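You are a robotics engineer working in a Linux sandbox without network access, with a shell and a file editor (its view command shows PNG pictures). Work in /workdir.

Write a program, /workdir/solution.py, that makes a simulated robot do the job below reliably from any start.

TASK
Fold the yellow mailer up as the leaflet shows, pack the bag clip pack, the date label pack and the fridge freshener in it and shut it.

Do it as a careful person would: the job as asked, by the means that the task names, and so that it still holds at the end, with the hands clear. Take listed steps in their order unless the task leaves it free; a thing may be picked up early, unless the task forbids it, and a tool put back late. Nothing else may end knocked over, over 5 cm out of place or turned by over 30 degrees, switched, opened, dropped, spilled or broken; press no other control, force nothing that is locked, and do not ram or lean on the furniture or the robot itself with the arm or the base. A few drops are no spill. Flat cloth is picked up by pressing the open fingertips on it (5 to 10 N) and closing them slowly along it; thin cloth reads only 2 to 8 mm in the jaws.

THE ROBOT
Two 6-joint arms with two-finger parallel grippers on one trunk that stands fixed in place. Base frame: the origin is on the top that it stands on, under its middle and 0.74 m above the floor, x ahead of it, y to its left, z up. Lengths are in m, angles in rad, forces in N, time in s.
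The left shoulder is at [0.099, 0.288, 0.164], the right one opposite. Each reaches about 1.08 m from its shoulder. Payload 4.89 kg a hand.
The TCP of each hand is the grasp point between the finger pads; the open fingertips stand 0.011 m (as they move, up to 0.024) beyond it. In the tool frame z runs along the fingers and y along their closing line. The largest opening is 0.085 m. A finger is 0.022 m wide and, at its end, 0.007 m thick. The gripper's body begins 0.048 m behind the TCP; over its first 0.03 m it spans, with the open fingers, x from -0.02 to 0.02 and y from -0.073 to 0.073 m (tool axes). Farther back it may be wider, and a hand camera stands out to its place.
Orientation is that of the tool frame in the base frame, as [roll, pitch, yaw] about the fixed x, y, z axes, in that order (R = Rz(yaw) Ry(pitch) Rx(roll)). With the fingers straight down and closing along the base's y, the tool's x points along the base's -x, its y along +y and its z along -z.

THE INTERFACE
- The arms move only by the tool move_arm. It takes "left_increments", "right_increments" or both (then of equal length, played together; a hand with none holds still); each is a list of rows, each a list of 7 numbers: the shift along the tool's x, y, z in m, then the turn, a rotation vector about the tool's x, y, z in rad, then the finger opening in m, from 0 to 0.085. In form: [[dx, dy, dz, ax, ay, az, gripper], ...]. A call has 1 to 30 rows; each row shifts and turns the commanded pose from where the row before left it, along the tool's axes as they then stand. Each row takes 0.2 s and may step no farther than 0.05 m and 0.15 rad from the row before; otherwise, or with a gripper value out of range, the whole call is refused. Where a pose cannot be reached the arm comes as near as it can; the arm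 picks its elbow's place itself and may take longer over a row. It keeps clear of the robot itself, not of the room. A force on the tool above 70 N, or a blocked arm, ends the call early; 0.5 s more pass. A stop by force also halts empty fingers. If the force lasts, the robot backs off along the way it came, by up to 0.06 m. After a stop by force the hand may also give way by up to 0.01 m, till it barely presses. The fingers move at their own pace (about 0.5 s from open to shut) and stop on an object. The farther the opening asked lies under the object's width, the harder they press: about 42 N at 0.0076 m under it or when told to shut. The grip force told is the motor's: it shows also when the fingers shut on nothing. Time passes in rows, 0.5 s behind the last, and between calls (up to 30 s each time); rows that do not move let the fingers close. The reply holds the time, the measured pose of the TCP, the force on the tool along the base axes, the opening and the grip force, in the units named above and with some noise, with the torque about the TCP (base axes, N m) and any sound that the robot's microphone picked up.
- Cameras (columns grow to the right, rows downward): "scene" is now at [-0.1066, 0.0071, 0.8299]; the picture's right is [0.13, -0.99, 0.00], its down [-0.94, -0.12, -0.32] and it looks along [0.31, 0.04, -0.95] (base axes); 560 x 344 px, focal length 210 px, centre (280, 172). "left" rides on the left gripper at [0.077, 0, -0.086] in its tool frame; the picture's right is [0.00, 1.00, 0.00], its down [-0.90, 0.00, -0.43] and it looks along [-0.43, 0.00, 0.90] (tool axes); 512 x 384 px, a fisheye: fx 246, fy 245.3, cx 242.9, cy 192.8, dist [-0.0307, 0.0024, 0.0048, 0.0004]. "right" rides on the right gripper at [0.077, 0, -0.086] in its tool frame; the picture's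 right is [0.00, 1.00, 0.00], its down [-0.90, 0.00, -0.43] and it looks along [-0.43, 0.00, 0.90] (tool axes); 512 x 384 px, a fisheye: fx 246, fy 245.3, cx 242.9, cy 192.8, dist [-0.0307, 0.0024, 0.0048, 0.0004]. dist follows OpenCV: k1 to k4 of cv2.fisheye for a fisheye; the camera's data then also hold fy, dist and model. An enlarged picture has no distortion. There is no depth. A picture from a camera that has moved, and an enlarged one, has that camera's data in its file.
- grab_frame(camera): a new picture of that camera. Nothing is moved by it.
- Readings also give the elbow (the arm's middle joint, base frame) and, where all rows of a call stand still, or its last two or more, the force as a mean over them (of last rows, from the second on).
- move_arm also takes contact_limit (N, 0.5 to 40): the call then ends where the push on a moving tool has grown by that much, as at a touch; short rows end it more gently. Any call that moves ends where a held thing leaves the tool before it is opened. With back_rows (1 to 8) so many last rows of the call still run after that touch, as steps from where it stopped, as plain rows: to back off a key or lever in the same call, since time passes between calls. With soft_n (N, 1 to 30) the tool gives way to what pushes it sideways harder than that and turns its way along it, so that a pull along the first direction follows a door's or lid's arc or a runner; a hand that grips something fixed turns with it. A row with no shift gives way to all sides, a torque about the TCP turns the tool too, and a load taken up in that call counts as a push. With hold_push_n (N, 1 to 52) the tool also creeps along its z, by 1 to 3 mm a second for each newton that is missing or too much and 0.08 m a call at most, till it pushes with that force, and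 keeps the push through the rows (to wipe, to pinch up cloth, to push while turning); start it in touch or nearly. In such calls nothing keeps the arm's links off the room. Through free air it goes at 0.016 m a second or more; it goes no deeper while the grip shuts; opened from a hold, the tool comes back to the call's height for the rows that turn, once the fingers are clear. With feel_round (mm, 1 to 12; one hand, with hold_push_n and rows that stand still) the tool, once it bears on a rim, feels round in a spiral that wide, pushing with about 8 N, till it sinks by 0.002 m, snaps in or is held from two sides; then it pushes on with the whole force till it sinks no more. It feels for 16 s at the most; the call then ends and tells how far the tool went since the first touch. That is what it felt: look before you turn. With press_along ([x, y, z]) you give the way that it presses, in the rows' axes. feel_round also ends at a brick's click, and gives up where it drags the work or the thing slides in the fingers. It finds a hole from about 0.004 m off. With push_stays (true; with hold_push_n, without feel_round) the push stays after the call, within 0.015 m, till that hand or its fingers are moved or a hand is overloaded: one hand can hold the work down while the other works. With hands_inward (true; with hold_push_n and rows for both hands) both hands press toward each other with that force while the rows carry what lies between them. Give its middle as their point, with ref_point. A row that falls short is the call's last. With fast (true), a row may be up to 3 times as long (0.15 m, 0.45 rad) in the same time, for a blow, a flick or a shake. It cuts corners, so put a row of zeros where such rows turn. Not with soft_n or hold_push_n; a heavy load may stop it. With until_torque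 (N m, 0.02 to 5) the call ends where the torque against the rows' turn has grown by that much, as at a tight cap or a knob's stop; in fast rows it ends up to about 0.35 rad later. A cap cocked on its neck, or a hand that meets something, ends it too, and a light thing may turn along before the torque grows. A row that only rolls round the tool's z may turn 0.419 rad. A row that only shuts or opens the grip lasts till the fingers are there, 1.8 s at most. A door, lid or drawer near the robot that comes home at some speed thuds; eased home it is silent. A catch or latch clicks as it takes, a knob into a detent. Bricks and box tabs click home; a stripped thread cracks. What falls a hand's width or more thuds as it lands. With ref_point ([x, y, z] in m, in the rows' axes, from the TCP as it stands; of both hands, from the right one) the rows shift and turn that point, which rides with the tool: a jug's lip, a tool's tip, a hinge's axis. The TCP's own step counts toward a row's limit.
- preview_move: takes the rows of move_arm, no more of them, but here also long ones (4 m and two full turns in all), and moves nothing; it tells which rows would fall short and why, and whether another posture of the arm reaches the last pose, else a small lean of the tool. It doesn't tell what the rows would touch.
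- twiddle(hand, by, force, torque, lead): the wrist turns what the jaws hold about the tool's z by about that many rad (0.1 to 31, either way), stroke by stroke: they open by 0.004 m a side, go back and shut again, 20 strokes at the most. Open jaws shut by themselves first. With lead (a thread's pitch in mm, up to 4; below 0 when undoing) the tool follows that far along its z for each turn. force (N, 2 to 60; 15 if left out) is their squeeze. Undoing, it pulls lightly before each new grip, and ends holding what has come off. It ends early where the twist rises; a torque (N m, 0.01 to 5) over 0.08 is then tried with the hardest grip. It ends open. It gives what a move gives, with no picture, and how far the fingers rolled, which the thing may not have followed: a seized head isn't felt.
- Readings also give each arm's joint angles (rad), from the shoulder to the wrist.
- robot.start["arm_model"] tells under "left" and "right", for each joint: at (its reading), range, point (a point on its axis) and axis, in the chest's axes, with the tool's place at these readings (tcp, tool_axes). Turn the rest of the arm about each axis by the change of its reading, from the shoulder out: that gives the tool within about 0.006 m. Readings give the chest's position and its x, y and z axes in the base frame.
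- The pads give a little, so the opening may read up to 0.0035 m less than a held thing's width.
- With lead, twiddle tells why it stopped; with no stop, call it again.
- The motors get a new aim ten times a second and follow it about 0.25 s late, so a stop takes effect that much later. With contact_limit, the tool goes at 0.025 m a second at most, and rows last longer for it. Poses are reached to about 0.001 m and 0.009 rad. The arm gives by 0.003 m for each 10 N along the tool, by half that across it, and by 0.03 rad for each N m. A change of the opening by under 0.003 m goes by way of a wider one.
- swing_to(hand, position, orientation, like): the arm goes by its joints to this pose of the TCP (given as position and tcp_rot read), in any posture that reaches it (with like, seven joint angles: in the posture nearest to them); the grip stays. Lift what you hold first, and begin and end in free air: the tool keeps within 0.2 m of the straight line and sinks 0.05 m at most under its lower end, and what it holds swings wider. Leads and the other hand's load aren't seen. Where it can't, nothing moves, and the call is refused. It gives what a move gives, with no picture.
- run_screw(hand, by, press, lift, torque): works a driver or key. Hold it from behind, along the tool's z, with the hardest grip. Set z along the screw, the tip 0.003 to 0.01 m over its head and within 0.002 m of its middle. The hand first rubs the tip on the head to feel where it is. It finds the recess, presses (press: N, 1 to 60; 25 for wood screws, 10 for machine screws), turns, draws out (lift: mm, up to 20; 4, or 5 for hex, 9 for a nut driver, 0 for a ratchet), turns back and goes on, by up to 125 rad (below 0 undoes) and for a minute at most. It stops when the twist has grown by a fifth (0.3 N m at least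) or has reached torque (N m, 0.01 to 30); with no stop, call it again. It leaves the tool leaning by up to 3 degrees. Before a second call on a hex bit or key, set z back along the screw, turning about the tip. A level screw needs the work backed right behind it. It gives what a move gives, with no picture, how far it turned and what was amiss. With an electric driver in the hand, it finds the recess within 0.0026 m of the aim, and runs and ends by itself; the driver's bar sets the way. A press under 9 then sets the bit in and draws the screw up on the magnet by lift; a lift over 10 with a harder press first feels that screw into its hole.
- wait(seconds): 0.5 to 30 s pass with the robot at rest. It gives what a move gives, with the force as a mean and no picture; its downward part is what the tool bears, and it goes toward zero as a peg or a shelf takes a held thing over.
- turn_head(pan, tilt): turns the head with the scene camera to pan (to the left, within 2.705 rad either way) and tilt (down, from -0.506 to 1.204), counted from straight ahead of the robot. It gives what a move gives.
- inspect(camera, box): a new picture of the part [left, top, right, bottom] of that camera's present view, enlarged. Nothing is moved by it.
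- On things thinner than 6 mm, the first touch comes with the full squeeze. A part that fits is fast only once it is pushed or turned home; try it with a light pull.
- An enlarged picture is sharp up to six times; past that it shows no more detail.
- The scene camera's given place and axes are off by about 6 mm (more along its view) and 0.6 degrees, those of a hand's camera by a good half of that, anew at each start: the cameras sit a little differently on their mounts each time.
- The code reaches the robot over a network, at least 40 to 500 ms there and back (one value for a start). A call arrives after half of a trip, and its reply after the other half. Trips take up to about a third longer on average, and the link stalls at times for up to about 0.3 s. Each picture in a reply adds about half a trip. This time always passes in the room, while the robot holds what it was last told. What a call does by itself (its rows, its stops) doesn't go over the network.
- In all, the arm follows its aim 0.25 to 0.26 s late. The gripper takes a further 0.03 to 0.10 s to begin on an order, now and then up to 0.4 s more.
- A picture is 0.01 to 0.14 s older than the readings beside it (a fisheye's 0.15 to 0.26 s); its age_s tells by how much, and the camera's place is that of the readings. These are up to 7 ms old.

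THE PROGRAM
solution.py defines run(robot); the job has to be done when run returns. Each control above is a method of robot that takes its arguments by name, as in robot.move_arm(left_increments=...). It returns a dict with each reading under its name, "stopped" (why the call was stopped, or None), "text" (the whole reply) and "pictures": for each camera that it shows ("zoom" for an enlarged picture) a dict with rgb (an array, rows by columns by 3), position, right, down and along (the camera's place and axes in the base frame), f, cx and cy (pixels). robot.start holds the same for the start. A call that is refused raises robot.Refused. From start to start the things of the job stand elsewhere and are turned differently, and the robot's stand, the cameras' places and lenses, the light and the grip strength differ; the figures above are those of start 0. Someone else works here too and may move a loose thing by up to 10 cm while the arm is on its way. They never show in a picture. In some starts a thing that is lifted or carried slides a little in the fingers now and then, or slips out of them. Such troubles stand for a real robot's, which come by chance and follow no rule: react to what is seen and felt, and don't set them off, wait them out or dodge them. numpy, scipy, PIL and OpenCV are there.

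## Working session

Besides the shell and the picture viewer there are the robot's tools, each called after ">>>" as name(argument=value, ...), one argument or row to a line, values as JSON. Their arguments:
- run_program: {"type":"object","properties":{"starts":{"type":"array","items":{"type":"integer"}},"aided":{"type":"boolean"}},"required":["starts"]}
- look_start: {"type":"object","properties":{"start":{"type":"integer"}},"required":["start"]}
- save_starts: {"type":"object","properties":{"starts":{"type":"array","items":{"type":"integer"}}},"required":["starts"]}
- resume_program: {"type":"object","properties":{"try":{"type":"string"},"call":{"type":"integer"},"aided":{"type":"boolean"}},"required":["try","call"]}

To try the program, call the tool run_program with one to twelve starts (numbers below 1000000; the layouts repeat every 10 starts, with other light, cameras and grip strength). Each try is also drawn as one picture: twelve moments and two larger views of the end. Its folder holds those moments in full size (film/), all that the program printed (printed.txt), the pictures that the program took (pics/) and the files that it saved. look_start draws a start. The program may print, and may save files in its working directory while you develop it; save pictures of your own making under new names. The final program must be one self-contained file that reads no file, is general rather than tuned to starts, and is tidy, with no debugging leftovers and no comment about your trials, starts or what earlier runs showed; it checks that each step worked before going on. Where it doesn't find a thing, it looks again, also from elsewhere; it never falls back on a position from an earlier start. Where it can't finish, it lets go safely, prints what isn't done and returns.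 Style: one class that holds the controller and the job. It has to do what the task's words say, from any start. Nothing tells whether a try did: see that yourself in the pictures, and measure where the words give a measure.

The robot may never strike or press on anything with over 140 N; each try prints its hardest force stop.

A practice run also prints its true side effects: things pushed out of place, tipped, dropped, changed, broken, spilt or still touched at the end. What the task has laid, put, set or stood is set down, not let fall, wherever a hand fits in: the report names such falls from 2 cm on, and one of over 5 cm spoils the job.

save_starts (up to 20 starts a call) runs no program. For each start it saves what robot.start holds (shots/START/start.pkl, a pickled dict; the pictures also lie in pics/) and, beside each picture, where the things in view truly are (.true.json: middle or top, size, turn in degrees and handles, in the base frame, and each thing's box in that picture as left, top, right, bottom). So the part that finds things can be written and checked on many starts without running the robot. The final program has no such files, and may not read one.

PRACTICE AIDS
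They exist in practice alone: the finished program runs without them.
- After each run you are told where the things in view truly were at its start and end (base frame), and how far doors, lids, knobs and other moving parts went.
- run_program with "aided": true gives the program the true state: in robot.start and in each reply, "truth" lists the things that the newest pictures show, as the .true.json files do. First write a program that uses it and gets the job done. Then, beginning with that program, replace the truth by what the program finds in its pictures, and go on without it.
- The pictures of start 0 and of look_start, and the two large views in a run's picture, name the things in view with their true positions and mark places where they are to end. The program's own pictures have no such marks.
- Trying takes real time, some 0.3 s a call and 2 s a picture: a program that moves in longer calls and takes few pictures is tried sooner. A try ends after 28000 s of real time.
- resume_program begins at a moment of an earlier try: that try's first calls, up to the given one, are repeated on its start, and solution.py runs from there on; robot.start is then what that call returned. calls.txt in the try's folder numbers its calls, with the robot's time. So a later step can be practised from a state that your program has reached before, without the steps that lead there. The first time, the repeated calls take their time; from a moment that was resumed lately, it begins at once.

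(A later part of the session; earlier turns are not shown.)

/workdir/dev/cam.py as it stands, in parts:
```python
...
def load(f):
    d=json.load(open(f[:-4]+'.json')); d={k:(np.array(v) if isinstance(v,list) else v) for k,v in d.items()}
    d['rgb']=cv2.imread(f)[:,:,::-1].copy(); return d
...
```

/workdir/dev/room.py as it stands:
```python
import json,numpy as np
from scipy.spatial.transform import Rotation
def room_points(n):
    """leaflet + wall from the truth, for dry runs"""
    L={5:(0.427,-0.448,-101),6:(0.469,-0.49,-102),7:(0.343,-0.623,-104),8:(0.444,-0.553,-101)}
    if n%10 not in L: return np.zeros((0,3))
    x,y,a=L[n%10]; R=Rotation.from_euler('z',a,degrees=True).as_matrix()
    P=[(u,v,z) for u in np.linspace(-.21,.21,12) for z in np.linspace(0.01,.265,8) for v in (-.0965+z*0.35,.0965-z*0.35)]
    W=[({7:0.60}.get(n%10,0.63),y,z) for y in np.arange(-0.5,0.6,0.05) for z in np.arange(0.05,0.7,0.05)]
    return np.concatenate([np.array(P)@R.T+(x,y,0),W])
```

```bash
cd /workdir; cat src/10_motion.py src/20_packs.py
```

```text
class MailerJob:
    """The controller of both arms, and the job."""

    def __init__(self, robot):
        self.robot = robot
        self.reply = robot.start
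        self.random = np.random.default_rng(0)
        self.aim = {hand: self.measured(hand) for hand in HANDS}
        self.opening = {hand: min(0.085, self.reply[hand + "_gripper_width"]) for hand in HANDS}
        self.place = np.zeros(3)
        self.creases = dict(FLAT)
        self.packs = {}
        self.room = np.zeros((0, 3))
        self.table = None

    # ---- Moving ----

    def measured(self, hand):
        tool = Rotation.from_euler("xyz", self.reply[hand + "_tcp_rot"]).as_matrix()
        return np.array(self.reply[hand + "_position"]) + TIP * tool[:, 2], tool

    def force(self, hand):
        return np.array(self.reply[hand + "_wrist_force"])

    def at(self, tip, tool, opening=0.0):
        """A pose given in the mailer's axes, in the base frame."""
        rotation = turn(UP, self.place[2])
        return rotation @ tip + (self.place[0], self.place[1], 0), rotation @ tool, opening

    def rows(self, hand, poses, step):
        """The rows of move_arm that lead through these poses, step by step."""
        (tip, tool), rows = self.aim[hand], []
        for goal, goal_tool, opening in poses:
            spin = Rotation.from_matrix(tool.T @ goal_tool).as_rotvec()
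            count = int(max(np.linalg.norm(goal - tip) / step, np.linalg.norm(spin) / 0.145)) + 1
            shift, roll = (goal - tip) / count, Rotation.from_rotvec(spin / count).as_matrix()
            for _ in range(count):
                rows.append([*(tool.T @ shift + TIP * (UP - roll[:, 2])), *(spin / count), opening])
                tool = tool @ roll
            tip, tool = goal, goal_tool
        return rows

    def move(self, paths, step=0.045, **options):
        """Lead one hand or both through their poses. Returns why the move ended early, if it did."""
        rows = {hand: self.rows(hand, poses, step) for hand, poses in paths.items()}
        count = max(len(own) for own in rows.values())
        for own in rows.values():
            own += [[0.0] * 6 + own[-1][6:]] * (count - len(own))
        trouble = None
        for first in range(0, count, 30):
            given = {hand + "_increments": np.array(own[first:first + 30]).tolist() for hand, own in rows.items()}
            self.reply = self.robot.move_arm(**given, **options)
            trouble = self.reply["stopped"] or ("out of reach" if "out of reach" in self.reply["text"] else None)
            if trouble:
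                break
        for hand, poses in paths.items():
            self.aim[hand], self.opening[hand] = poses[-1][:2], poses[-1][2]
            if trouble or "hold_push_n" in options or np.linalg.norm(self.force(hand)) < 1.8:
                self.take_aim(hand)
        return trouble

    def take_aim(self, hand):
        """Work out where the arm is told to be from where it is and what it bears."""
        (tip, tool), force = self.measured(hand), self.force(hand)
        if np.linalg.norm(force) > 2.5:
            tip = tip - 0.00015 * (force + tool[:, 2] * (force @ tool[:, 2]))
        self.aim[hand] = (tip, tool)

    def go_both(self, paths, **options):
        trouble = self.move(paths, **options)
        if trouble:
            raise Failed(f"a move was stopped: {trouble}")

    def go(self, hand, *poses, **options):
        self.go_both({hand: poses}, **options)

    def shifted(self, hand, shift, opening=None):
        tip, tool = self.aim[hand]
        return tip + shift, tool, self.opening[hand] if opening is None else opening

    # ---- Finding a free way ----

    def obstacles(self, lowest=0.006, packs=True):
        """Points on the mailer where it is higher than lowest, on the packs and on the fixed things."""
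        points = np.concatenate([PANEL_POINTS[name] @ rotation.T + shift
                                 for name, (rotation, shift) in panel_frames(self.place, self.creases).items()])
        lying = [pack_points(*pack) for pack in self.packs.items() if packs]
        return np.concatenate([points[points[:, 2] > lowest], self.room, *lying, [[0, 0, 0]]])

    def arm(self, hand, pose=None):
        """The capsules of an arm, at a pose or where it is now."""
        if pose is None:
            return arm_at(hand, np.delete(self.reply[hand + "_joint angles"], 2), self.opening[hand])[2]
        return arm_at(hand, joints_for(hand, *pose[:2]), pose[2])[2]

    def clearances(self, hand, q, opening, other, points):
        """Room to spare: in the joints, to the arm itself, the mast, the other arm, the things and the table."""
        if q is None:
            return np.full(6, -1.0)
        arm = arm_at(hand, q, opening)[2]
        moving = tuple(part[2:] for part in arm)
        reach = UPPER * np.sin(q[1]) + FORE * np.sin(q[1] + q[2]) + WRIST_2 * np.cos(q[1] + q[2] - q[3])
        return np.array([min(0.2 * (np.minimum(q - JOINT_LOW, JOINT_HIGH - q).min() - 0.05), reach - 0.09),
                         (capsule_gaps(arm, arm) - SELF_MARGIN).min(), capsule_gaps(arm, MAST).min(),
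                         (capsule_gaps(arm, other) - OTHER_MARGIN).min(), point_gap(moving, points),
                         (np.minimum(moving[0][:, 2], moving[1][:, 2]) - moving[2]).min()])

    def room_for(self, hand, poses, other=None):
        """The least room that an arm has on these poses, not counting the mailer and the packs."""
        other = other or self.arm(OTHER[hand])
        points = np.concatenate([self.room, [[0, 0, 0]]])
        joints = [joints_for(hand, tip, tool) for tip, tool, _ in poses]
        if any(q is None for q in joints) or np.abs(np.diff(joints + joints[-1:], axis=0)).max() > 2.5:
            return -1.0
        return min(self.clearances(hand, q, pose[2], other, points)[:5].min() for q, pose in zip(joints, poses))

    def plan(self, hand, pose):
        """Joint angles that lead to a pose without touching anything."""
        start, goal = joints_for(hand, *self.aim[hand]), joints_for(hand, *pose[:2])
        if start is None or goal is None:
            raise Failed(f"the {hand} hand cannot reach its place")
        scene = (max(pose[2], self.opening[hand]), self.arm(OTHER[hand]), self.obstacles())
        wanted = np.array([0.0, 0.006, 0.012, 0.02, 0.025, 0.035])
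        ends = [(q, np.minimum(self.clearances(hand, q, *scene) - 0.002, wanted)) for q in (start, goal)]
        weights = np.array([0.6, 0.6, 0.5, 0.3, 0.25, 0.1])

        def far(a, b):
            return np.linalg.norm((a - b) * weights, axis=-1)

        def free(q):
            needed = np.min([least + 0.12 * max(0, far(q, end) - 0.03) for end, least in ends] + [wanted], axis=0)
            return np.all(self.clearances(hand, q, *scene) >= needed)

        def joined(a, b):
            count = int(far(a, b) / 0.015) + 1
            return all(free(a + (b - a) * (i + 1) / count) for i in self.random.permutation(count))

        def above(q, rise):
            tip, tool, _ = arm_at(hand, q)
            higher = joints_for(hand, tip + rise, tool)
            return q if higher is None or abs(higher[5] - q[5]) > 1 else higher

        if joined(start, goal):
            return [start, goal]
        trees = [[[start]], [[goal]]]
        for attempt in range(700):
            own, far_tree = trees[attempt % 2], trees[1 - attempt % 2]
            kind = self.random.random()
            if kind < 0.3:
                spot = self.random.uniform((0.2, -0.5, 0.15), (0.45, 0.5, 0.5))
                sample = joints_for(hand, spot, axes(-UP, -X))
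                if sample is None:
                    continue
                sample[5] = start[5] + (goal[5] - start[5]) * self.random.random()
            elif kind < 0.7:
                sample = above(own[self.random.integers(len(own))][-1], self.random.normal((0, 0, 0.08), 0.05))
            else:
                sample = start + (goal - start) * self.random.random(6) + self.random.normal(0, 0.4, 6)
            branch = min(own, key=lambda way: far(way[-1], sample))
            if not joined(branch[-1], sample):
                continue
            own.append(branch + [sample])
            for twig in sorted(far_tree, key=lambda way: far(way[-1], sample))[:2]:
                if joined(sample, twig[-1]):
                    way = own[-1] + twig[::-1]
                    way = way[::-1] if attempt % 2 else way
                    for _ in range(25):
                        i, j = sorted(self.random.integers(len(way) - 1, size=2))
                        a, b = (way[k] + (way[k + 1] - way[k]) * self.random.random() for k in (i, j))
                        if i < j and joined(a, b):
                            way = way[:i + 1] + [a, b] + way[j + 1:]
                    return way
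        raise Failed(f"there is no free way for the {hand} hand")

    def travel(self, hand, pose):
        """Go to a pose through free air, and ease into it."""
        way = self.plan(hand, pose)
        dense = np.concatenate([np.linspace(a, b, int(np.abs(b - a).max() / 0.02) + 1, endpoint=False)
                                for a, b in zip(way, way[1:])] + [way[-1:]])
        places = [arm_at(hand, q)[:2] for q in dense]
        cost = np.cumsum([0] + [max(np.linalg.norm(b[0] - a[0]) / 0.036,
                                    Rotation.from_matrix(a[1].T @ b[1]).magnitude() / 0.115)
                                for a, b in zip(places, places[1:])])
        marks = [*np.arange(0.5, cost[-1] - 0.9, 1.0), max(0, cost[-1] - 0.6), max(0, cost[-1] - 0.15)]
        poses = [(*places[i], pose[2]) for i in np.searchsorted(cost, marks)]
        self.go(hand, *poses, pose, pose)

    def make_way(self, hand, wait=None):
        """Send the other hand to where it waits."""
        wait = wait or self.rest_poses(OTHER[hand])[0]
        if np.linalg.norm(wait[0] - self.aim[OTHER[hand]][0]) > 0.02:
            if capsule_gaps(self.arm(OTHER[hand], wait), self.arm(hand)).min() < 0.03:
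                self.travel(hand, self.rest_poses(hand)[0])
            self.travel(OTHER[hand], wait)

    def approach(self, poses):
        """Bring both hands to their poses, the one first whose place is free."""
        def gap(hand):
            return capsule_gaps(self.arm(hand, poses[hand]), self.arm(OTHER[hand])).min()

        first = max(HANDS, key=gap)
        if gap(first) < 0.03:
            self.make_way(first)
        for hand in (first, OTHER[first]):
            self.travel(hand, poses[hand])

    # ---- Taking up and setting down a pack ----

    @staticmethod
    def grasp_pose(name, place, style, base=0.0):
        """The hand round a pack that lies at this place and height. style: camera's end, lean along and across."""
        end, along, across = style
        tool = turn(UP, place[2]) @ turn(X, across) @ leaning(X, along, end * X)
        width = PACKS[name][1]
        low = 0.003 + PAD[0] * abs(np.sin(np.radians(along))) + width / 2 * abs(np.sin(np.radians(across)))
        return np.array([place[0], place[1], base + low]) + tips_short(width) * tool[:, 2], tool, width + 0.022

    @staticmethod
    def backed(pose, distance):
        return pose[0] - distance * pose[1][:, 2], pose[1], pose[2]

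    def rest_poses(self, hand):
        """Where a hand can wait; the first is the usual one."""
        side = 1 if hand == "left" else -1
        spots = ((0.36, 0.40, 0.38), (0.20, 0.78, 0.45), (-0.05, 0.80, 0.45), (0.35, 0.05, 0.42), (0.10, 0.10, 0.42))
        return [(np.array([x, side * y, z]), axes(-UP, unit((0.06 - x, side * (0.42 - y), 0))), self.opening[hand])
                for x, y, z in spots]

    def room_at(self, hand, poses):
        """The room on these poses with the other hand waiting at the best place, and that place."""
        best = (-1.0, None)
        for wait in self.rest_poses(OTHER[hand]):
            room = self.room_for(hand, poses, self.arm(OTHER[hand], wait))
            if room > best[0]:
                best = (room, wait)
            if room > 0.012:
                break
        return best

    def grasp_room(self, hand, name, place, style):
        pose = self.grasp_pose(name, place, style)
        others = [pack_points(*pack) for pack in self.packs.items() if pack[0] != name]
        room, wait = self.room_at(hand, [pose, self.backed(pose, 0.06)])
        if others and room > -1:
            room = min(room, point_gap(self.arm(hand, pose), np.concatenate(others)))
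        return room, wait

    def holds(self, hand, name):
        return abs(self.reply[hand + "_gripper_width"] + 0.001 - PACKS[name][1]) < 0.005

    def take(self, hand, name, style):
        """Pick a pack up from the table. Returns whether the hand has it."""
        place = self.packs[name]
        self.make_way(hand, self.grasp_room(hand, name, place, style)[1])
        self.travel(hand, self.backed(self.grasp_pose(name, place, style), 0.06))
        if not self.look_at_pack(hand, name) or np.abs((self.packs[name] - place) / (0.02, 0.02, 20)).max() > 1:
            return False
        pose = self.grasp_pose(name, self.packs[name], style)
        self.go(hand, self.backed(pose, 0.035), self.backed(pose, 0.024), step=0.02)
        if self.move({hand: [pose]}, contact_limit=8) and self.measured(hand)[0][2] > pose[0][2] + 0.005:
            self.go(hand, self.backed(pose, 0.06))
            return False
        self.go(hand, self.shifted(hand, 0, PACKS[name][1] - 0.008))
        if self.holds(hand, name):
            self.move({hand: [self.shifted(hand, 0.045 * UP)]}, step=0.015)
        if self.holds(hand, name):
            del self.packs[name]
            return True
        self.go(hand, self.shifted(hand, 0, pose[2]))
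        self.go(hand, self.backed(pose, 0.06))
        return False

    def set_down(self, hand, name, pose, spread):
        """Lower the pack in the hand till it lies at this pose, let go and draw back."""
        tip, tool, squeeze = pose[0], pose[1], self.opening[hand]
        self.move({hand: [(tip + 0.010 * UP, tool, squeeze)] * 2}, step=0.015)
        if self.holds(hand, name):
            self.move({hand: [(tip - 0.008 * UP, tool, squeeze)]}, step=0.003, contact_limit=4)
        done = self.holds(hand, name) and abs(self.measured(hand)[0][2] - tip[2]) < 0.0075
        self.go(hand, self.shifted(hand, 0, PACKS[name][1] + spread))
        self.go(hand, self.backed(self.shifted(hand, 0), 0.06), step=0.02)
        return done

    def grasps(self, name, place, leans=(0,), least=0.008):
        """Each (hand, style) that can take a pack at this place, the roomiest and most upright first."""
        if nearest(pack_points(name, place), BASES) < 0.145:
            return []
        found = []
        for hand in HANDS:
            for style in [(end, along, 0) for end in (1, -1) for along in leans]:
                room = self.grasp_room(hand, name, place, style)[0]
                if room > least:
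                    found.append((min(room, 0.025) - 0.0003 * abs(style[1]) + 0.005 * (place[1] > 0) * (hand == "left"), hand, style))
        return [grasp[1:] for grasp in sorted(found, reverse=True)]

    def free_spots(self, name):
        """Spots on the table that are clear of the other packs and the fixed things, the nearest first."""
        near, far, right, left = self.table
        taken = np.concatenate([pack_points(*pack) for pack in self.packs.items() if pack[0] != name] + [self.room])
        spots = [np.array([x, y, 0]) for x in np.arange(near + 0.06, far - 0.06, 0.025) for y in np.arange(right + 0.08, left - 0.08, 0.025)]
        spots = [spot for spot in spots if nearest(spot[None], taken) > 0.10 and np.hypot(*spot[:2]) > 0.115
                 and nearest(spot[None], BASES) > 0.19]
        return sorted(spots, key=lambda spot: np.linalg.norm(spot[:2] - self.packs[name][:2]))

    def parking(self, name, keep_free):
        """A hand, a grasp and a place for putting a pack aside, or None."""
        spots = [spot for spot in self.free_spots(name) if nearest(spot[None], keep_free) > 0.08]
        spots.sort(key=lambda spot: abs(spot[1]) + 0.5 * abs(spot[0] - 0.1) + 0.3 * np.linalg.norm(spot[:2] - self.packs[name][:2]))
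        for hand, style in self.grasps(name, self.packs[name], (0, 15, -15, 30, -30)):
            waiting = self.arm(OTHER[hand], self.grasp_room(hand, name, self.packs[name], style)[1])
            for spot in spots:
                for goal in [spot + (0, 0, angle) for angle in range(0, 360, 45)]:
                    if all(self.room_for(hand, [self.grasp_pose(name, goal, way, height)], waiting) > 0.015
                           for way in (style, (style[0], 0, 0)) for height in (0, 0.05)):
                        return hand, style, goal
        return None

    def drag_pack(self, name, keep_free):
        """With a fingertip on it, slide a pack that no hand gets round to a spot where one does."""
        place, height = self.packs[name], PACKS[name][2]
        points = pack_points(name, place)
        lying = np.concatenate([pack_points(*pack) for pack in self.packs.items() if pack[0] != name]
                               + [self.obstacles(lowest=0.0, packs=False)])

        def cost(spot):
            way = np.concatenate([points + (spot - place) * (share, share, 0) for share in np.linspace(0.15, 1, 10)])
            blocked = nearest(way, lying) < 0.009 or nearest(way, BASES) < min(0.1, nearest(points, BASES)) or nearest(way, MAST[0][:1]) < 0.06
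            return np.linalg.norm((spot - place)[:2]) + blocked + 0.15 * (nearest(way[-len(points):], keep_free) < 0.03)

        for spot in sorted(self.free_spots(name)[:120], key=cost):
            goal = np.array([spot[0], spot[1], place[2]])
            if np.linalg.norm((goal - place)[:2]) < 0.03 or not self.grasps(name, goal, least=0.015):
                continue
            for lean in (0, 20, 40):
                options = []
                for hand in HANDS:
                    for toward in range(0, 360, 45):
                        for camera in (toward + 90, toward - 90, toward + 180):
                            tool = leaning(heading(toward), lean, heading(camera))
                            top = height + sum(half * abs(tool[2, i]) for i, half in enumerate(PAD))
                            poses = [(np.array([at[0], at[1], top + rise]), tool, 0.0) for at, rise in ((place, 0.04), (place, 0), (goal, 0), (goal, 0.04))]
                            options.append((*self.room_at(hand, poses), hand, poses))
                room, wait, hand, poses = max(options, key=lambda option: option[0])
                if room > 0.012:
                    self.make_way(hand, wait)
                    self.travel(hand, poses[0])
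                    if self.look_at_pack(hand, name) and np.linalg.norm((self.packs[name] - place)[:2]) < 0.02:
                        self.press(hand, (poses[1][0] + (self.packs[name] - place) * (1, 1, 0), *poses[1][1:]), 9)
                        self.move({hand: [self.shifted(hand, (goal - self.packs[name]) * (1, 1, 0))] * 2}, step=0.012)
                        self.release(hand, 0.05)
                        self.packs[name] = goal
                        if self.look_at_pack(hand, name):
                            return
                    self.find_packs()
                    return
        raise Failed(f"no hand can get at the {name}")

    def put_aside(self, keep_free):
        """Move the packs that lie where the blank has to go."""
        for _ in range(10):
            in_the_way = [name for name, place in self.packs.items() if nearest(pack_points(name, place), keep_free) < 0.015]
            if not in_the_way:
                return
            plans = [(name, self.parking(name, keep_free)) for name in in_the_way]
            name, plan = min(plans, key=lambda each: each[1] is None)
            if plan is None:
                self.drag_pack(name, keep_free)
                continue
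            hand, style, goal = plan
            if self.take(hand, name, style):
                pose = self.grasp_pose(name, goal, style)
                if self.carry(hand, name, pose[0] + 0.045 * UP, pose[1]) and self.set_down(hand, name, pose, 0.022):
                    self.packs[name] = goal
                    continue
            self.find_packs()
        raise Failed("the packs could not be put out of the blank's way")

    def carry(self, hand, name, tip, tool):
        """Take the pack in the hand to a pose. Returns whether the hand still has it."""
        try:
            self.travel(hand, (tip, tool, self.opening[hand]))
        except Failed:
            if self.holds(hand, name):
                raise
        return self.holds(hand, name)

    # ---- Sliding the flat blank ----

    def blank_route(self):
        """A way for the blank to the place for its first folds that keeps clear of the fixed things."""
        ways = []
        for laps in (-360, 0, 360):
            goal = FOR_WALLS + (0, 0, laps)
            for middle in (None, (0.21, 0.06), (0.21, -0.02), (0.21, 0.12)):
                between = [] if middle is None else [np.array([*middle, self.place[2]]), np.array([*middle, goal[2]])]
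                route = route_between(self.place, *between, goal)
                swept = np.concatenate([placed(FLAT_POINTS, place) for place in route[1::2]])
                low = self.room[self.room[:, 2] < 0.03]
                cost = len(route) + 3000 * max(0, 0.03 - nearest(low, swept) if len(low) else 0)
                cost += 15 * sum(nearest(pack_points(*pack), swept) < 0.015 for pack in self.packs.items())
                ways.append((cost, route))
        return min(ways, key=lambda way: way[0])[1]

    def stroke(self, route):
        """Two spots on the blank, and the hands' poses that take it as far as possible along its route."""
        outlines = [np.float32(panel[3]) for panel in PANELS.values()]
        near, far = self.table[:2]
        best = (-1, None)
        for angle in range(20, 161, 10):
            for radius, middle in ((0.14, 0), (0.11, 0), (0.17, 0), (0.11, 0.07), (0.11, 0.15)):
                spots = [middle * Y + side * radius * heading(angle - route[0][2]) for side in (1, -1)]
                if any(max(cv2.pointPolygonTest(outline, tuple(spot[:2] + off), False) for outline in outlines) < 0
                       for spot in spots for off in 0.015 * np.array([(1, 1), (1, -1), (-1, 1), (-1, -1)])):
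                    continue
                paths = {hand: [(placed(spot, place), axes(-UP, -X), 0.0) for place in route] for hand, spot in zip(HANDS, spots)}
                count, least = 0, 0.02
                for index in [*range(0, len(route) - 1, 2), len(route) - 1]:
                    left, right = paths["left"][index], paths["right"][index]
                    if any(joints_for(hand, *paths[hand][index][:2]) is None or not near + 0.02 < paths[hand][index][0][0] < far - 0.02
                           for hand in HANDS):
                        break
                    room = min(self.room_for("left", [left], self.arm("right", right)), self.room_for("right", [right], self.arm("left", left)))
                    if room < 0.004:
                        break
                    count, least = index + 1, min(least, room)
                if count + 50 * least + 10 * radius > best[0] and count > 1:
                    best = (count + 50 * least + 10 * radius, {hand: path[:count] for hand, path in paths.items()})
        if best[1] is None:
            raise Failed("the hands find no hold on the blank to slide it")
        return best[1]

    def slide_blank(self):
        """With a fingertip of each hand pressed on it, slide and turn the blank to the place for its first folds."""
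        for _ in range(9):
            off = self.place - FOR_WALLS
            if np.hypot(*off[:2]) < 0.006 and abs((off[2] + 180) % 360 - 180) < 2.5:
                return
            route = self.blank_route()
            self.put_aside(np.concatenate([placed(FLAT_POINTS, place) for place in
                                           (*route[::2], *route_between(FOR_WALLS, FOR_EARS, FOR_SIDE, FOR_SIDE * (1, -1.6, 1))[::3])]))
            paths = self.stroke(route)

            def level(pose, height):
                return pose[0] + height * UP, pose[1], 0.0

            self.approach({hand: level(paths[hand][0], 0.035) for hand in HANDS})
            self.go_both({hand: [level(paths[hand][0], z) for z in (0.015, 0.006, 0.002, -0.001, -0.0025)] for hand in HANDS})
            self.move({hand: [level(pose, -0.0025) for pose in paths[hand] + paths[hand][-1:]] for hand in HANDS})
            self.go_both({hand: [self.shifted(hand, 0.01 * UP), self.shifted(hand, 0.06 * UP)] for hand in HANDS})
            self.place = route[len(paths["left"]) - 1].copy()
            self.locate()
        raise Failed("the blank could not be slid to where both hands reach it")
```

```bash
cd /workdir; cat src/30_fold.py dev/dbg.py dev/t1.py
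```

```text
    # ---- Holding the mailer down ----

    def on_top(self, point, tool):
        """The shut tips resting on a level face at this point of the mailer."""
        return self.at(point + UP * sum(half * abs(tool[2, i]) for i, half in enumerate(PAD)), tool)

    def press(self, hand, pose, newtons=26):
        """From just above it, press the tips on a spot."""
        tip, tool, opening = pose
        self.go(hand, *[(tip + height * UP, tool, opening) for height in (0.012, 0.004, 0.0, -0.6 * newtons / STIFFNESS)])
        for _ in range(4):
            missing = newtons - self.force(hand)[2]
            if missing < 0.2 * newtons:
                return
            self.go(hand, self.shifted(hand, -UP * min(0.006, 1.2 * missing / STIFFNESS)))
        if self.force(hand)[2] < 0.5 * newtons:
            raise Failed(f"the {hand} hand finds nothing to press on")

    def release(self, hand, rise=0.03):
        self.go(hand, self.shifted(hand, 0.008 * UP), self.shifted(hand, rise * UP))

    def best_path(self, hand, options, other):
        """Of several ways to do a step, given in the mailer's axes, the one with the most room."""
        paths = [[self.at(*pose) for pose in path] for path in options]
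        return max(paths, key=lambda path: self.room_for(hand, path[::3] + path[-1:], self.arm(OTHER[hand], other)))

    def hold_and_approach(self, holder, hold, start):
        """Press the mailer down with one hand, with the other one ready to begin."""
        self.approach({holder: (hold[0] + 0.03 * UP, *hold[1:]), OTHER[holder]: start})
        self.press(holder, hold)

    def follow(self, hand, path, **options):
        self.go(hand, *[self.at(*pose) for pose in path], **options)

    def meet_edge(self, hand, pose, out, newtons):
        """Set the tips on the table beside an edge and press them against it. Returns how far off the edge was."""
        tip, tool, _ = pose
        out = turn(UP, self.place[2]) @ out
        beside = np.array([tip[0], tip[1], 0]) + 0.005 * out
        self.go(hand, (beside + 0.012 * UP, tool, 0.0), (beside + 0.004 * UP, tool, 0.0))
        self.move({hand: [(beside - 0.007 * UP, tool, 0.0)]}, contact_limit=3, step=0.002)
        down = self.shifted(hand, -0.001 * UP)
        self.go(hand, down)
        inward = (self.aim[hand][1].T @ -out).tolist()
        self.go(hand, *[down] * 6, hold_push_n=newtons, press_along=inward)
        off = self.aim[hand][0] - tip
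        return (off @ out) * out + (down[0][2] + 0.001) * UP, inward

    # ---- Front and back walls ----

    def scoop_front(self):
        hinge = np.array([0.06, -HALF_Y, 0])
        hold = self.on_top(np.array([0.06, 0.03, CARD]), leaning(unit(X + Y), 25, unit(X + Y)))
        path = scoop_path(hinge, -Y, WALL, -Y, 30, 45)
        first = self.at(*path[0])
        self.hold_and_approach("right", hold, self.at(path[0][0] + (0, -0.005, 0.035), path[0][1]))
        off, inward = self.meet_edge("left", first, -Y, 9)
        self.note("met", off)
        poses = [self.at(*pose) for pose in path]
        self.go("left", *[(tip + off - 0.0022 * UP * (index < 6) * (1 - index / 6), tool, 0.0) for index, (tip, tool, _) in enumerate(poses)])
        self.check("scooped")
        tool = path[-1][1]
        self.follow("left", [(on_edge(hinge, -Y, angle, WALL, tool, overlap), tool) for angle, overlap in
                             ((35, 0.004), (25, 0.013), (35, 0.013), (45, 0.013), (55, 0.013))] +
                    [(on_panel(hinge, -Y, angle, 0.06, tool), tool) for angle in (65, 72, 72)], step=0.006)
        self.check("raised")
        self.follow("left", [(on_edge(hinge, -Y, 30, WALL + 0.012, tool, 0.01), tool)], step=0.01)
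        self.go("left", self.shifted("left", 0.06 * UP))
        self.release("right")
        self.creases["front"] = 36


import os, pickle, copy, sys, time
np.set_printoptions(precision=4, suppress=True, linewidth=200)
LOG = open('log.txt', 'w')
def log(*a): print(*a, file=LOG, flush=True)
START = int(os.path.basename(os.getcwd()).split('start')[-1].split('_')[0]) if 'start' in os.getcwd() else int(os.environ.get('START', 5))
TABLES = {0:(-.33,.39,-.62,.72),1:(-.38,.34,-.58,.77),2:(-.33,.39,-.63,.72),3:(-.33,.39,-.63,.72),4:(-.33,.39,-.63,.72),9:(-.38,.34,-.67,.68),
          5:(-.10,.61,-.72,.62),6:(-.10,.62,-.82,.53),7:(-.14,.58,-.87,.48),8:(-.10,.62,-.82,.53)}
def crease_key(n):
    w = n.split()[2:]
    s = {'right': 1, 'left': -1}.get(w[0])
    if s is None: return {'front wall': 'front', 'back wall': 'back', 'lid': 'lid', 'tuck flap': 'flap'}.get(' '.join(w))
    return ({'outer wall': 'outer', 'wall top': 'top', 'inner wall': 'inner', 'front ear': 'front ear', 'back ear': 'back ear', 'lid wing': 'wing'}[' '.join(w[1:])], s)
def short(k): return k if isinstance(k, str) else ('R' if k[1] > 0 else 'L') + ''.join(x[0] for x in k[0].split()) + ('' if ' ' in k[0] else k[0][1:3])
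class Dev(MailerJob):
    KEEP = 'aim opening place creases packs room table'.split()
    verbose = True
    def __init__(s, robot):
        super().__init__(robot); s.S = {}; s.n = 0
    def truth_room(s):
        sys.path.insert(0, '/workdir/dev'); from room import room_points
        s.room = room_points(START); s.table = TABLES[START % 10]
    def resume(s, run):
        S = pickle.load(open('/workdir/runs/%s/state.pkl' % run, 'rb')); k = min(S, key=lambda t: abs(t - s.reply['clock']))
        log('resumed', k, s.reply['clock']); s.__dict__.update(S[k])
    def save(s):
        s.S[s.reply['clock']] = copy.deepcopy({k: v for k, v in s.__dict__.items() if k not in ('robot', 'reply', 'S', 'n', 'random', 'pictures', 'verbose')})
        pickle.dump(s.S, open('state.pkl', 'wb'))
    def mark(s, name):
        s.save(); log('#### MARK', name, 'clock', s.reply['clock'])
    def loc(s, p): return turn(UP, -s.place[2]) @ (p - (s.place[0], s.place[1], 0))
    def move(s, paths, step=0.045, **o):
        r = super().move(paths, step, **o)
        import traceback; caller = [f.name for f in traceback.extract_stack()[::-1] if f.name not in ('move', 'go', 'go_both', 'follow')][0]
        if s.verbose or r:
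            for h, poses in paths.items():
                p, R = s.measured(h); M = turn(UP, -s.place[2])
                snd = [l for l in s.reply['text'].split('\n') if not l.startswith(('left', 'right', 'clock', 'chest', 'head', 'truth', 'stops so far', 'stopped'))]
                log('%.1f' % s.reply['clock'], caller, h[0], np.round(s.loc(p) * 1000).astype(int), 'e', np.round(M @ (p - poses[-1][0]) * 1000, 1), 'F', np.round(M @ s.force(h)).astype(int),
                    'w%.0f' % (s.reply[h + '_gripper_width'] * 1000), (str(r)[15:300 if s.n < 1 else 60] if r else ''), *[x[:120] for x in snd], *([s.reply['text'].split('out of reach')[1][:220]] if r == 'out of reach' else []))
        s.n += bool(r); s.save()
        return r
    def parking(s, name, free):
        r = super().parking(name, free); log('PARK', name, r); return r
    def drag_pack(s, name, free):
        a = s.packs[name].copy(); super().drag_pack(name, free); log('PARK drag', name, a, s.packs.get(name))
    def note(s, *a): log('  note', *a)
    def truth(s, *cams):
        T = {}
        for c in cams:
            for t in s.robot.grab_frame(camera=c).get('truth', []): T[t['name']] = t
        return T
    def show(s, T, tag):
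        o = []
        for n, t in T.items():
            if 'now' in t and abs(t['now']) > 1.4: o.append('%s=%.0f' % (short(crease_key(n)), t['now']))
            elif n == 'yellow mailer': o.insert(0, 'M%s/%s/t%s' % (np.round(s.loc(np.array(t['centre'])) * 1000), t['yaw'], t['tilt']))
        log('  TRUTH', tag, *o)
    def check(s, tag, *cams):
        T = s.truth(*(cams or ('left', 'right'))); s.show(T, tag); return T
    def locate(s, *a, **k):
        T = s.truth('left', 'right', 'scene'); s.show(T, 'locate')
        if 'yellow mailer' in T:
            yaws = [np.degrees(np.arctan2(t['axis'][1], t['axis'][0])) for n, t in T.items() if n == 'yellow mailer back wall']
            m = T['yellow mailer']; yaw = m['yaw']
            for n, sg in (('yellow mailer back wall', 1), ('yellow mailer front wall', -1)):
                if n in T and abs(m['tilt']) < 1:
                    a = np.degrees(np.arctan2(sg * T[n]['axis'][1], sg * T[n]['axis'][0]))
                    if abs((a - yaw + 180) % 360 - 180) < 1: yaw = yaw + 0.5 * ((a - yaw + 180) % 360 - 180)
            s.place = np.array([m['centre'][0], m['centre'][1], yaw])
        else: log('  NO MAILER IN VIEW')
        for n, t in T.items():
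            if 'now' in t: s.creases[crease_key(n)] = t['now']
        s.save()
    def find_packs(s):
        for n, t in s.truth('left', 'right', 'scene').items():
            if n in PACKS: s.packs[n] = np.array([*t['centre'][:2], t['yaw']])
    def look_at_pack(s, hand, name):
        t = s.truth(hand).get(name)
        if t: s.packs[name] = np.array([*t['centre'][:2], s.packs[name][2] + (t['yaw'] - s.packs[name][2] + 90) % 180 - 90])
        return True
    def seed(s):
        s.truth_room()
        L = {5: ((.193, -.019, -72.4), (.088, .272, -177), (.251, .233, -133), (.109, -.266, -61))}
        d = pickle.load(open('/workdir/dev/layouts.pkl', 'rb'))[START % 10]
        s.place = np.array(d['yellow mailer']); s.packs = {n: np.array(d[n]) for n in PACKS if n in d}


def run(robot):
    j = Dev(robot)
    try: main(j)
    except Exception as e:
        import traceback; log('FAIL', repr(e), [(f.name, f.lineno) for f in traceback.extract_tb(e.__traceback__)][1:]); print('FAIL', repr(e))


def main(j):
    j.seed()
    j.slide_blank(); j.mark('slid')
    j.scoop_front(); j.locate(); j.mark('front scooped')
```

```bash
cd /workdir; ls runs/024_start5 runs/024_start5/film; tail -5 runs/024_start5/calls.txt; tail -30 runs/024_start5/log.txt; python3 -c "
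import pickle;d=pickle.load(open('dev/layouts.pkl','rb'))
for k,v in d.items(): print(k,v)"; cat dev/dry.py
```

```text
runs/024_start5:
calls.txt
film
film.png
log.txt
pics
printed.txt
solution.py
state.pkl

runs/024_start5/film:
00_0s.png
01_25s.png
02_41s.png
03_62s.png
04_71s.png
05_85s.png
06_97s.png
07_114s.png
08_126s.png
09_142s.png
10_152s.png
11_163s.png
89 159.9 s move_arm
90 161.4 s move_arm
91 161.8 s grab_frame
92 162.3 s grab_frame
93 162.9 s grab_frame
128.8 slide_blank r [ 9 37 56] e [-0.9 -0.8 -2. ] F [-1 -1  0] w0 
  TRUTH locate M[20.  4.  2.]/-85.0/t0
133.1 travel r [ 28 -36  35] e [-0.6 -0.  -0.4] F [-1 -1  0] w0 
135.0 travel l [-28 176  35] e [ 0.6 -0.5  0.2] F [0 0 1] w0 
136.8 slide_blank l [-30 176   2] e [-0.8  0.   4.9] F [ 0 -4  7] w0 
136.8 slide_blank r [ 29 -35   2] e [0.1 0.9 4.8] F [ 4  1 11] w0 
138.6 slide_blank l [-36 175   2] e [-1.  -0.   4.8] F [2 1 8] w0 
138.6 slide_blank r [  7 -40   2] e [1.1 0.3 4.7] F [ 5  0 12] w0 
140.1 slide_blank l [-36 173  61] e [-0.8 -2.4  3.1] F [ 0 -1  1] w0 
140.1 slide_blank r [  5 -42  58] e [-1.1 -1.5  0.9] F [-1  0  0] w0 
  TRUTH locate M[10.  2.  2.]/-87.0/t0
144.1 travel r [ 33 -33  36] e [1.2 2.1 0.5] F [0 0 1] w0 
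145.8 travel l [-33 178  35] e [-1.7  3.   0.1] F [ 0 -1  0] w0 
147.7 slide_blank l [-29 175   2] e [ 2.4 -0.3  4.7] F [-2 -5 18] w0 
147.7 slide_blank r [ 31 -35   2] e [-0.9  0.4  4.7] F [ 2 -1 11] w0 
149.2 slide_blank l [-29 175   2] e [ 2.1 -0.2  4.7] F [-1 -3 18] w0 
149.2 slide_blank r [ 19 -38   3] e [-0.2  0.8  5. ] F [ 6  3 13] w0 
150.7 slide_blank l [-31 174  58] e [ 0.4 -1.4  0. ] F [0 0 0] w0 
150.7 slide_blank r [ 19 -41  58] e [-0.6 -2.   0. ] F [0 0 0] w0 
  TRUTH locate M[10.  2.  2.]/-87.0/t0
154.8 travel r [ 31 -33  35] e [-0.6  2.9 -0.4] F [0 1 0] w0 
156.5 travel l [-30 175  33] e [ 1.1 -0.  -1.7] F [0 0 1] w0 
158.4 slide_blank l [-32 175   2] e [-0.  -0.1  4.8] F [-2 -6 13] w0 
158.4 slide_blank r [ 32 -36   2] e [-0.  -0.6  4.7] F [ 4 -1 13] w0 
159.9 slide_blank l [-32 176   2] e [-0.1  0.6  4.8] F [-1 -2 12] w0 
159.9 slide_blank r [ 19 -39   2] e [-0.7 -0.4  4.8] F [ 5  2 11] w0 
161.4 slide_blank l [-30 176  59] e [1.3 0.6 1.7] F [-1  0  0] w0 
161.4 slide_blank r [ 17 -41  59] e [-2.1 -2.7  1.7] F [0 0 0] w0 
  TRUTH locate M[8. 3. 2.]/-87.0/t0
FAIL Failed('the blank could not be slid to where both hands reach it') [('main', 906), ('slide_blank', 736)]
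0 {'yellow mailer': (0.229, 0.067, 110.0), 'bag clip pack': (0.227, -0.279, 176.0), 'date label pack': (0.047, -0.17, 105.0)}
1 {'yellow mailer': (0.169, 0.082, 64.0), 'bag clip pack': (0.133, -0.245, 42.0), 'date label pack': (0.261, -0.181, 174.0), 'fridge freshener': (0.259, 0.446, -126.0)}
2 {'yellow mailer': (0.201, -0.021, 77.0), 'bag clip pack': (0.32, -0.263, 91.0), 'date label pack': (0.007, -0.228, 171.0), 'fridge freshener': (0.165, 0.285, -110.0)}
3 {'yellow mailer': (0.232, 0.069, 76.0), 'bag clip pack': (0.182, -0.338, -71.0), 'date label pack': (0.053, -0.198, -74.0), 'fridge freshener': (0.287, 0.451, 50.0)}
4 {'yellow mailer': (0.188, 0.16, 107.0), 'bag clip pack': (0.087, -0.101, 25.0), 'date label pack': (0.105, -0.245, -137.0), 'fridge freshener': (0.279, 0.497, 130.0)}
5 {'yellow mailer': (0.193, -0.019, -72.0), 'bag clip pack': (0.088, 0.272, -177.0), 'date label pack': (0.251, 0.233, -133.0), 'fridge freshener': (0.109, -0.266, -61.0), 'mailer leaflet': (0.427, -0.448, -101.0)}
6 {'yellow mailer': (0.17, -0.064, -115.0), 'bag clip pack': (0.002, 0.188, -103.0), 'date label pack': (0.151, 0.232, -128.0), 'fridge freshener': (0.231, -0.327, -81.0), 'mailer leaflet': (0.469, -0.49, -102.0)}
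7 {'yellow mailer': (0.038, -0.175, -93.0), 'bag clip pack': (0.198, 0.066, -108.0), 'date label pack': (0.177, 0.257, 135.0), 'fridge freshener': (-0.013, -0.657, -106.0), 'mailer leaflet': (0.343, -0.623, -104.0)}
8 {'yellow mailer': (0.179, -0.065, -111.0), 'bag clip pack': (0.041, 0.141, -61.0), 'date label pack': (0.154, 0.31, -151.0), 'fridge freshener': (0.196, -0.426, 176.0), 'mailer leaflet': (0.444, -0.553, -101.0)}
9 {'yellow mailer': (0.202, -0.008, 101.0), 'bag clip pack': (0.078, -0.279, 113.0), 'date label pack': (0.217, -0.343, 121.0), 'fridge freshener': (0.183, 0.369, 88.0)}
"""kinematic dry run: python3 dev/dry.py START"""
import os,sys,pickle
os.environ['START']=sys.argv[1]; os.chdir('/tmp')
exec(open('/workdir/solution.py').read())
class Fake:
    def __init__(s):
        s.start=pickle.load(open('/workdir/shots/%d/start.pkl'%(START%10),'rb')); s.now=dict(s.start); s.job=None; s.calls=0
    def move_arm(s,**k):
        n=dict(s.now); n['stopped']=None; n['text']=''; s.calls+=1; worst=(9,)
        count=0
        for h in HANDS:
            rows=k.get(h+'_increments')
            if not rows: continue
            p=np.array(n[h+'_position']); R=Rotation.from_euler('xyz',n[h+'_tcp_rot']).as_matrix(); count=len(rows)
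            for r in rows:
                assert np.linalg.norm(r[:3])<=0.05 and np.linalg.norm(r[3:6])<=0.15,r
                p=p+R@r[:3]; R=R@Rotation.from_rotvec(r[3:6]).as_matrix(); q=joints_for(h,p+TIP*R[:,2],R)
                assert q is not None
                if len([1 for x in HANDS if k.get(x+'_increments')])==1:
                    c=s.job.clearances(h,q,r[6],s.job.arm(OTHER[h]),np.concatenate([s.job.room,[[0,0,0]]]))[:5]
                    worst=min(worst,(round(c.min(),3),'lim self mast other room'.split()[c.argmin()],h))
            n[h+'_position']=p; n[h+'_tcp_rot']=Rotation.from_matrix(R).as_euler('xyz'); n[h+'_joint angles']=np.insert(q,2,0); n[h+'_gripper_width']=r[6]
            n[h+'_wrist_force']=[0,0,0]
        if worst[0]<0.005: print('  tight',n['clock'],[f.name for f in __import__('traceback').extract_stack()[::-1] if f.name not in ('move','go','go_both','follow','move_arm')][:2],worst)
        n['clock']=round(n['clock']+0.2*count+0.8,2); s.now=n; return n
    def grab_frame(s,**k): return {}
Dev.holds=lambda s,h,n: True
Dev.press=lambda s,h,pose,newtons=0: s.go(h,pose)
Dev.save=lambda s: None
Dev.locate=lambda s,*a,**k: None
_sd=MailerJob.set_down
Dev.set_down=lambda s,*a: _sd(s,*a) or True
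_i=Dev.__init__
def init(s,robot): _i(s,robot); robot.job=s
Dev.__init__=init
F=Fake(); t=time.time()
try: run(F)
finally: print('clock',F.now['clock'],'calls',F.calls,'cpu %.1f'%(time.time()-t),F.job.place,{k[:4]:v for k,v in F.job.packs.items()})
```

View /workdir/start0/pics/000_scene.png

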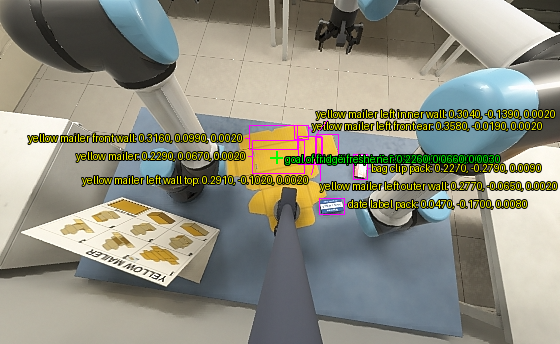

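```bash
cd /workdir; grep -n "slide_blank\|TRUTH" runs/024_start5/log.txt | head -24; cat runs/024_start5/calls.txt | sed -n 40,56p; python3 - <<'E'
import sys; sys.path.insert(0,'dev')
from room import room_points
import numpy as np
p=room_points(5); low=p[p[:,2]<0.03]; print(len(p), low[(low[:,0]<0.6)].round(3)[::3])
E
```

```text
24:65.5 slide_blank l [ -4 260   2] e [0.  0.1 4.9] F [-1  0 11] w0 
25:65.5 slide_blank r [ 2 39  3] e [-1.7 -0.8  5. ] F [ 2 -2 11] w0 
26:68.0 slide_blank l [-38 278   3] e [ 75.6 -28.7   5.1] F [0 0 1] w0 9 (right hand): the force on the tool passed 
27:68.0 slide_blank r [-58  59   3] e [115.7 -37.    5.1] F [-1  1  2] w0 9 (right hand): the force on the tool passed 
28:69.5 slide_blank l [-37 280  64] e [1.  1.3 1.2] F [ 0 -1  0] w0 
29:69.5 slide_blank r [-59  59  63] e [-0.2  0.9  0.8] F [0 0 1] w0 
30:  TRUTH locate M[160.  10.   2.]/-73.0/t0
33:77.4 slide_blank l [ -5 261   2] e [0.9 0.7 4.8] F [ 0  0 13] w0 
34:77.4 slide_blank r [ 5 41  3] e [-0.9  0.5  5. ] F [3 1 9] w0 
35:81.5 slide_blank l [-83 289   2] e [3.8 1.6 4.8] F [ 5 -1 16] w0 
36:81.5 slide_blank r [-140   73    2] e [-1.4 -0.5  4.6] F [ 5 -1 13] w0 
37:83.0 slide_blank l [-86 287  56] e [ 0.2 -0.4 -1.3] F [0 0 0] w0 
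38:83.0 slide_blank r [-138   74   57] e [ 1.   0.8 -1. ] F [-1  0  0] w0 
39:  TRUTH locate M[62.  9.  2.]/-78.0/t0
42:91.1 slide_blank l [-14 259   2] e [1.4 0.1 4.8] F [-1 -5 12] w0 
43:91.1 slide_blank r [13 41  3] e [-2.4  0.   5. ] F [ 3 -2 13] w0 
44:93.6 slide_blank l [-21 263   2] e [2.2 2.3 4.9] F [1 1 8] w0 
45:93.6 slide_blank r [-40  42   2] e [-1.   0.4  4.8] F [5 0 9] w0 
46:95.1 slide_blank l [-22 261  59] e [0.8 0.3 1.6] F [ 0 -1  0] w0 
47:95.1 slide_blank r [-41  41  59] e [-1.7  0.1  1.4] F [0 0 0] w0 
48:  TRUTH locate M[38.  8.  2.]/-81.0/t0
51:102.8 slide_blank l [-22 256   2] e [-0.7 -1.9  4.8] F [-4 -5 14] w0 
52:102.8 slide_blank r [22 42  2] e [-0.   0.2  4.8] F [ 4 -2 12] w0 
53:104.9 slide_blank l [-22 257   2] e [-0.9  1.   4.9] F [-4  1 15] w0 
40 91.1 s move_arm
41 93.6 s move_arm
42 95.1 s move_arm
43 95.5 s grab_frame
44 96.0 s grab_frame
45 96.6 s grab_frame
46 99.2 s move_arm
47 101.0 s move_arm
48 102.8 s move_arm
49 104.9 s move_arm
50 106.4 s move_arm
51 106.8 s grab_frame
52 107.3 s grab_frame
53 107.9 s grab_frame
54 110.6 s move_arm
55 112.3 s move_arm
56 114.2 s move_arm
478 [[ 0.376 -0.224  0.01 ]
 [ 0.551 -0.297  0.01 ]
 [ 0.354 -0.337  0.01 ]
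 [ 0.529 -0.41   0.01 ]
 [ 0.332 -0.449  0.01 ]
 [ 0.507 -0.522  0.01 ]
 [ 0.31  -0.561  0.01 ]
 [ 0.486 -0.634  0.01 ]]
```

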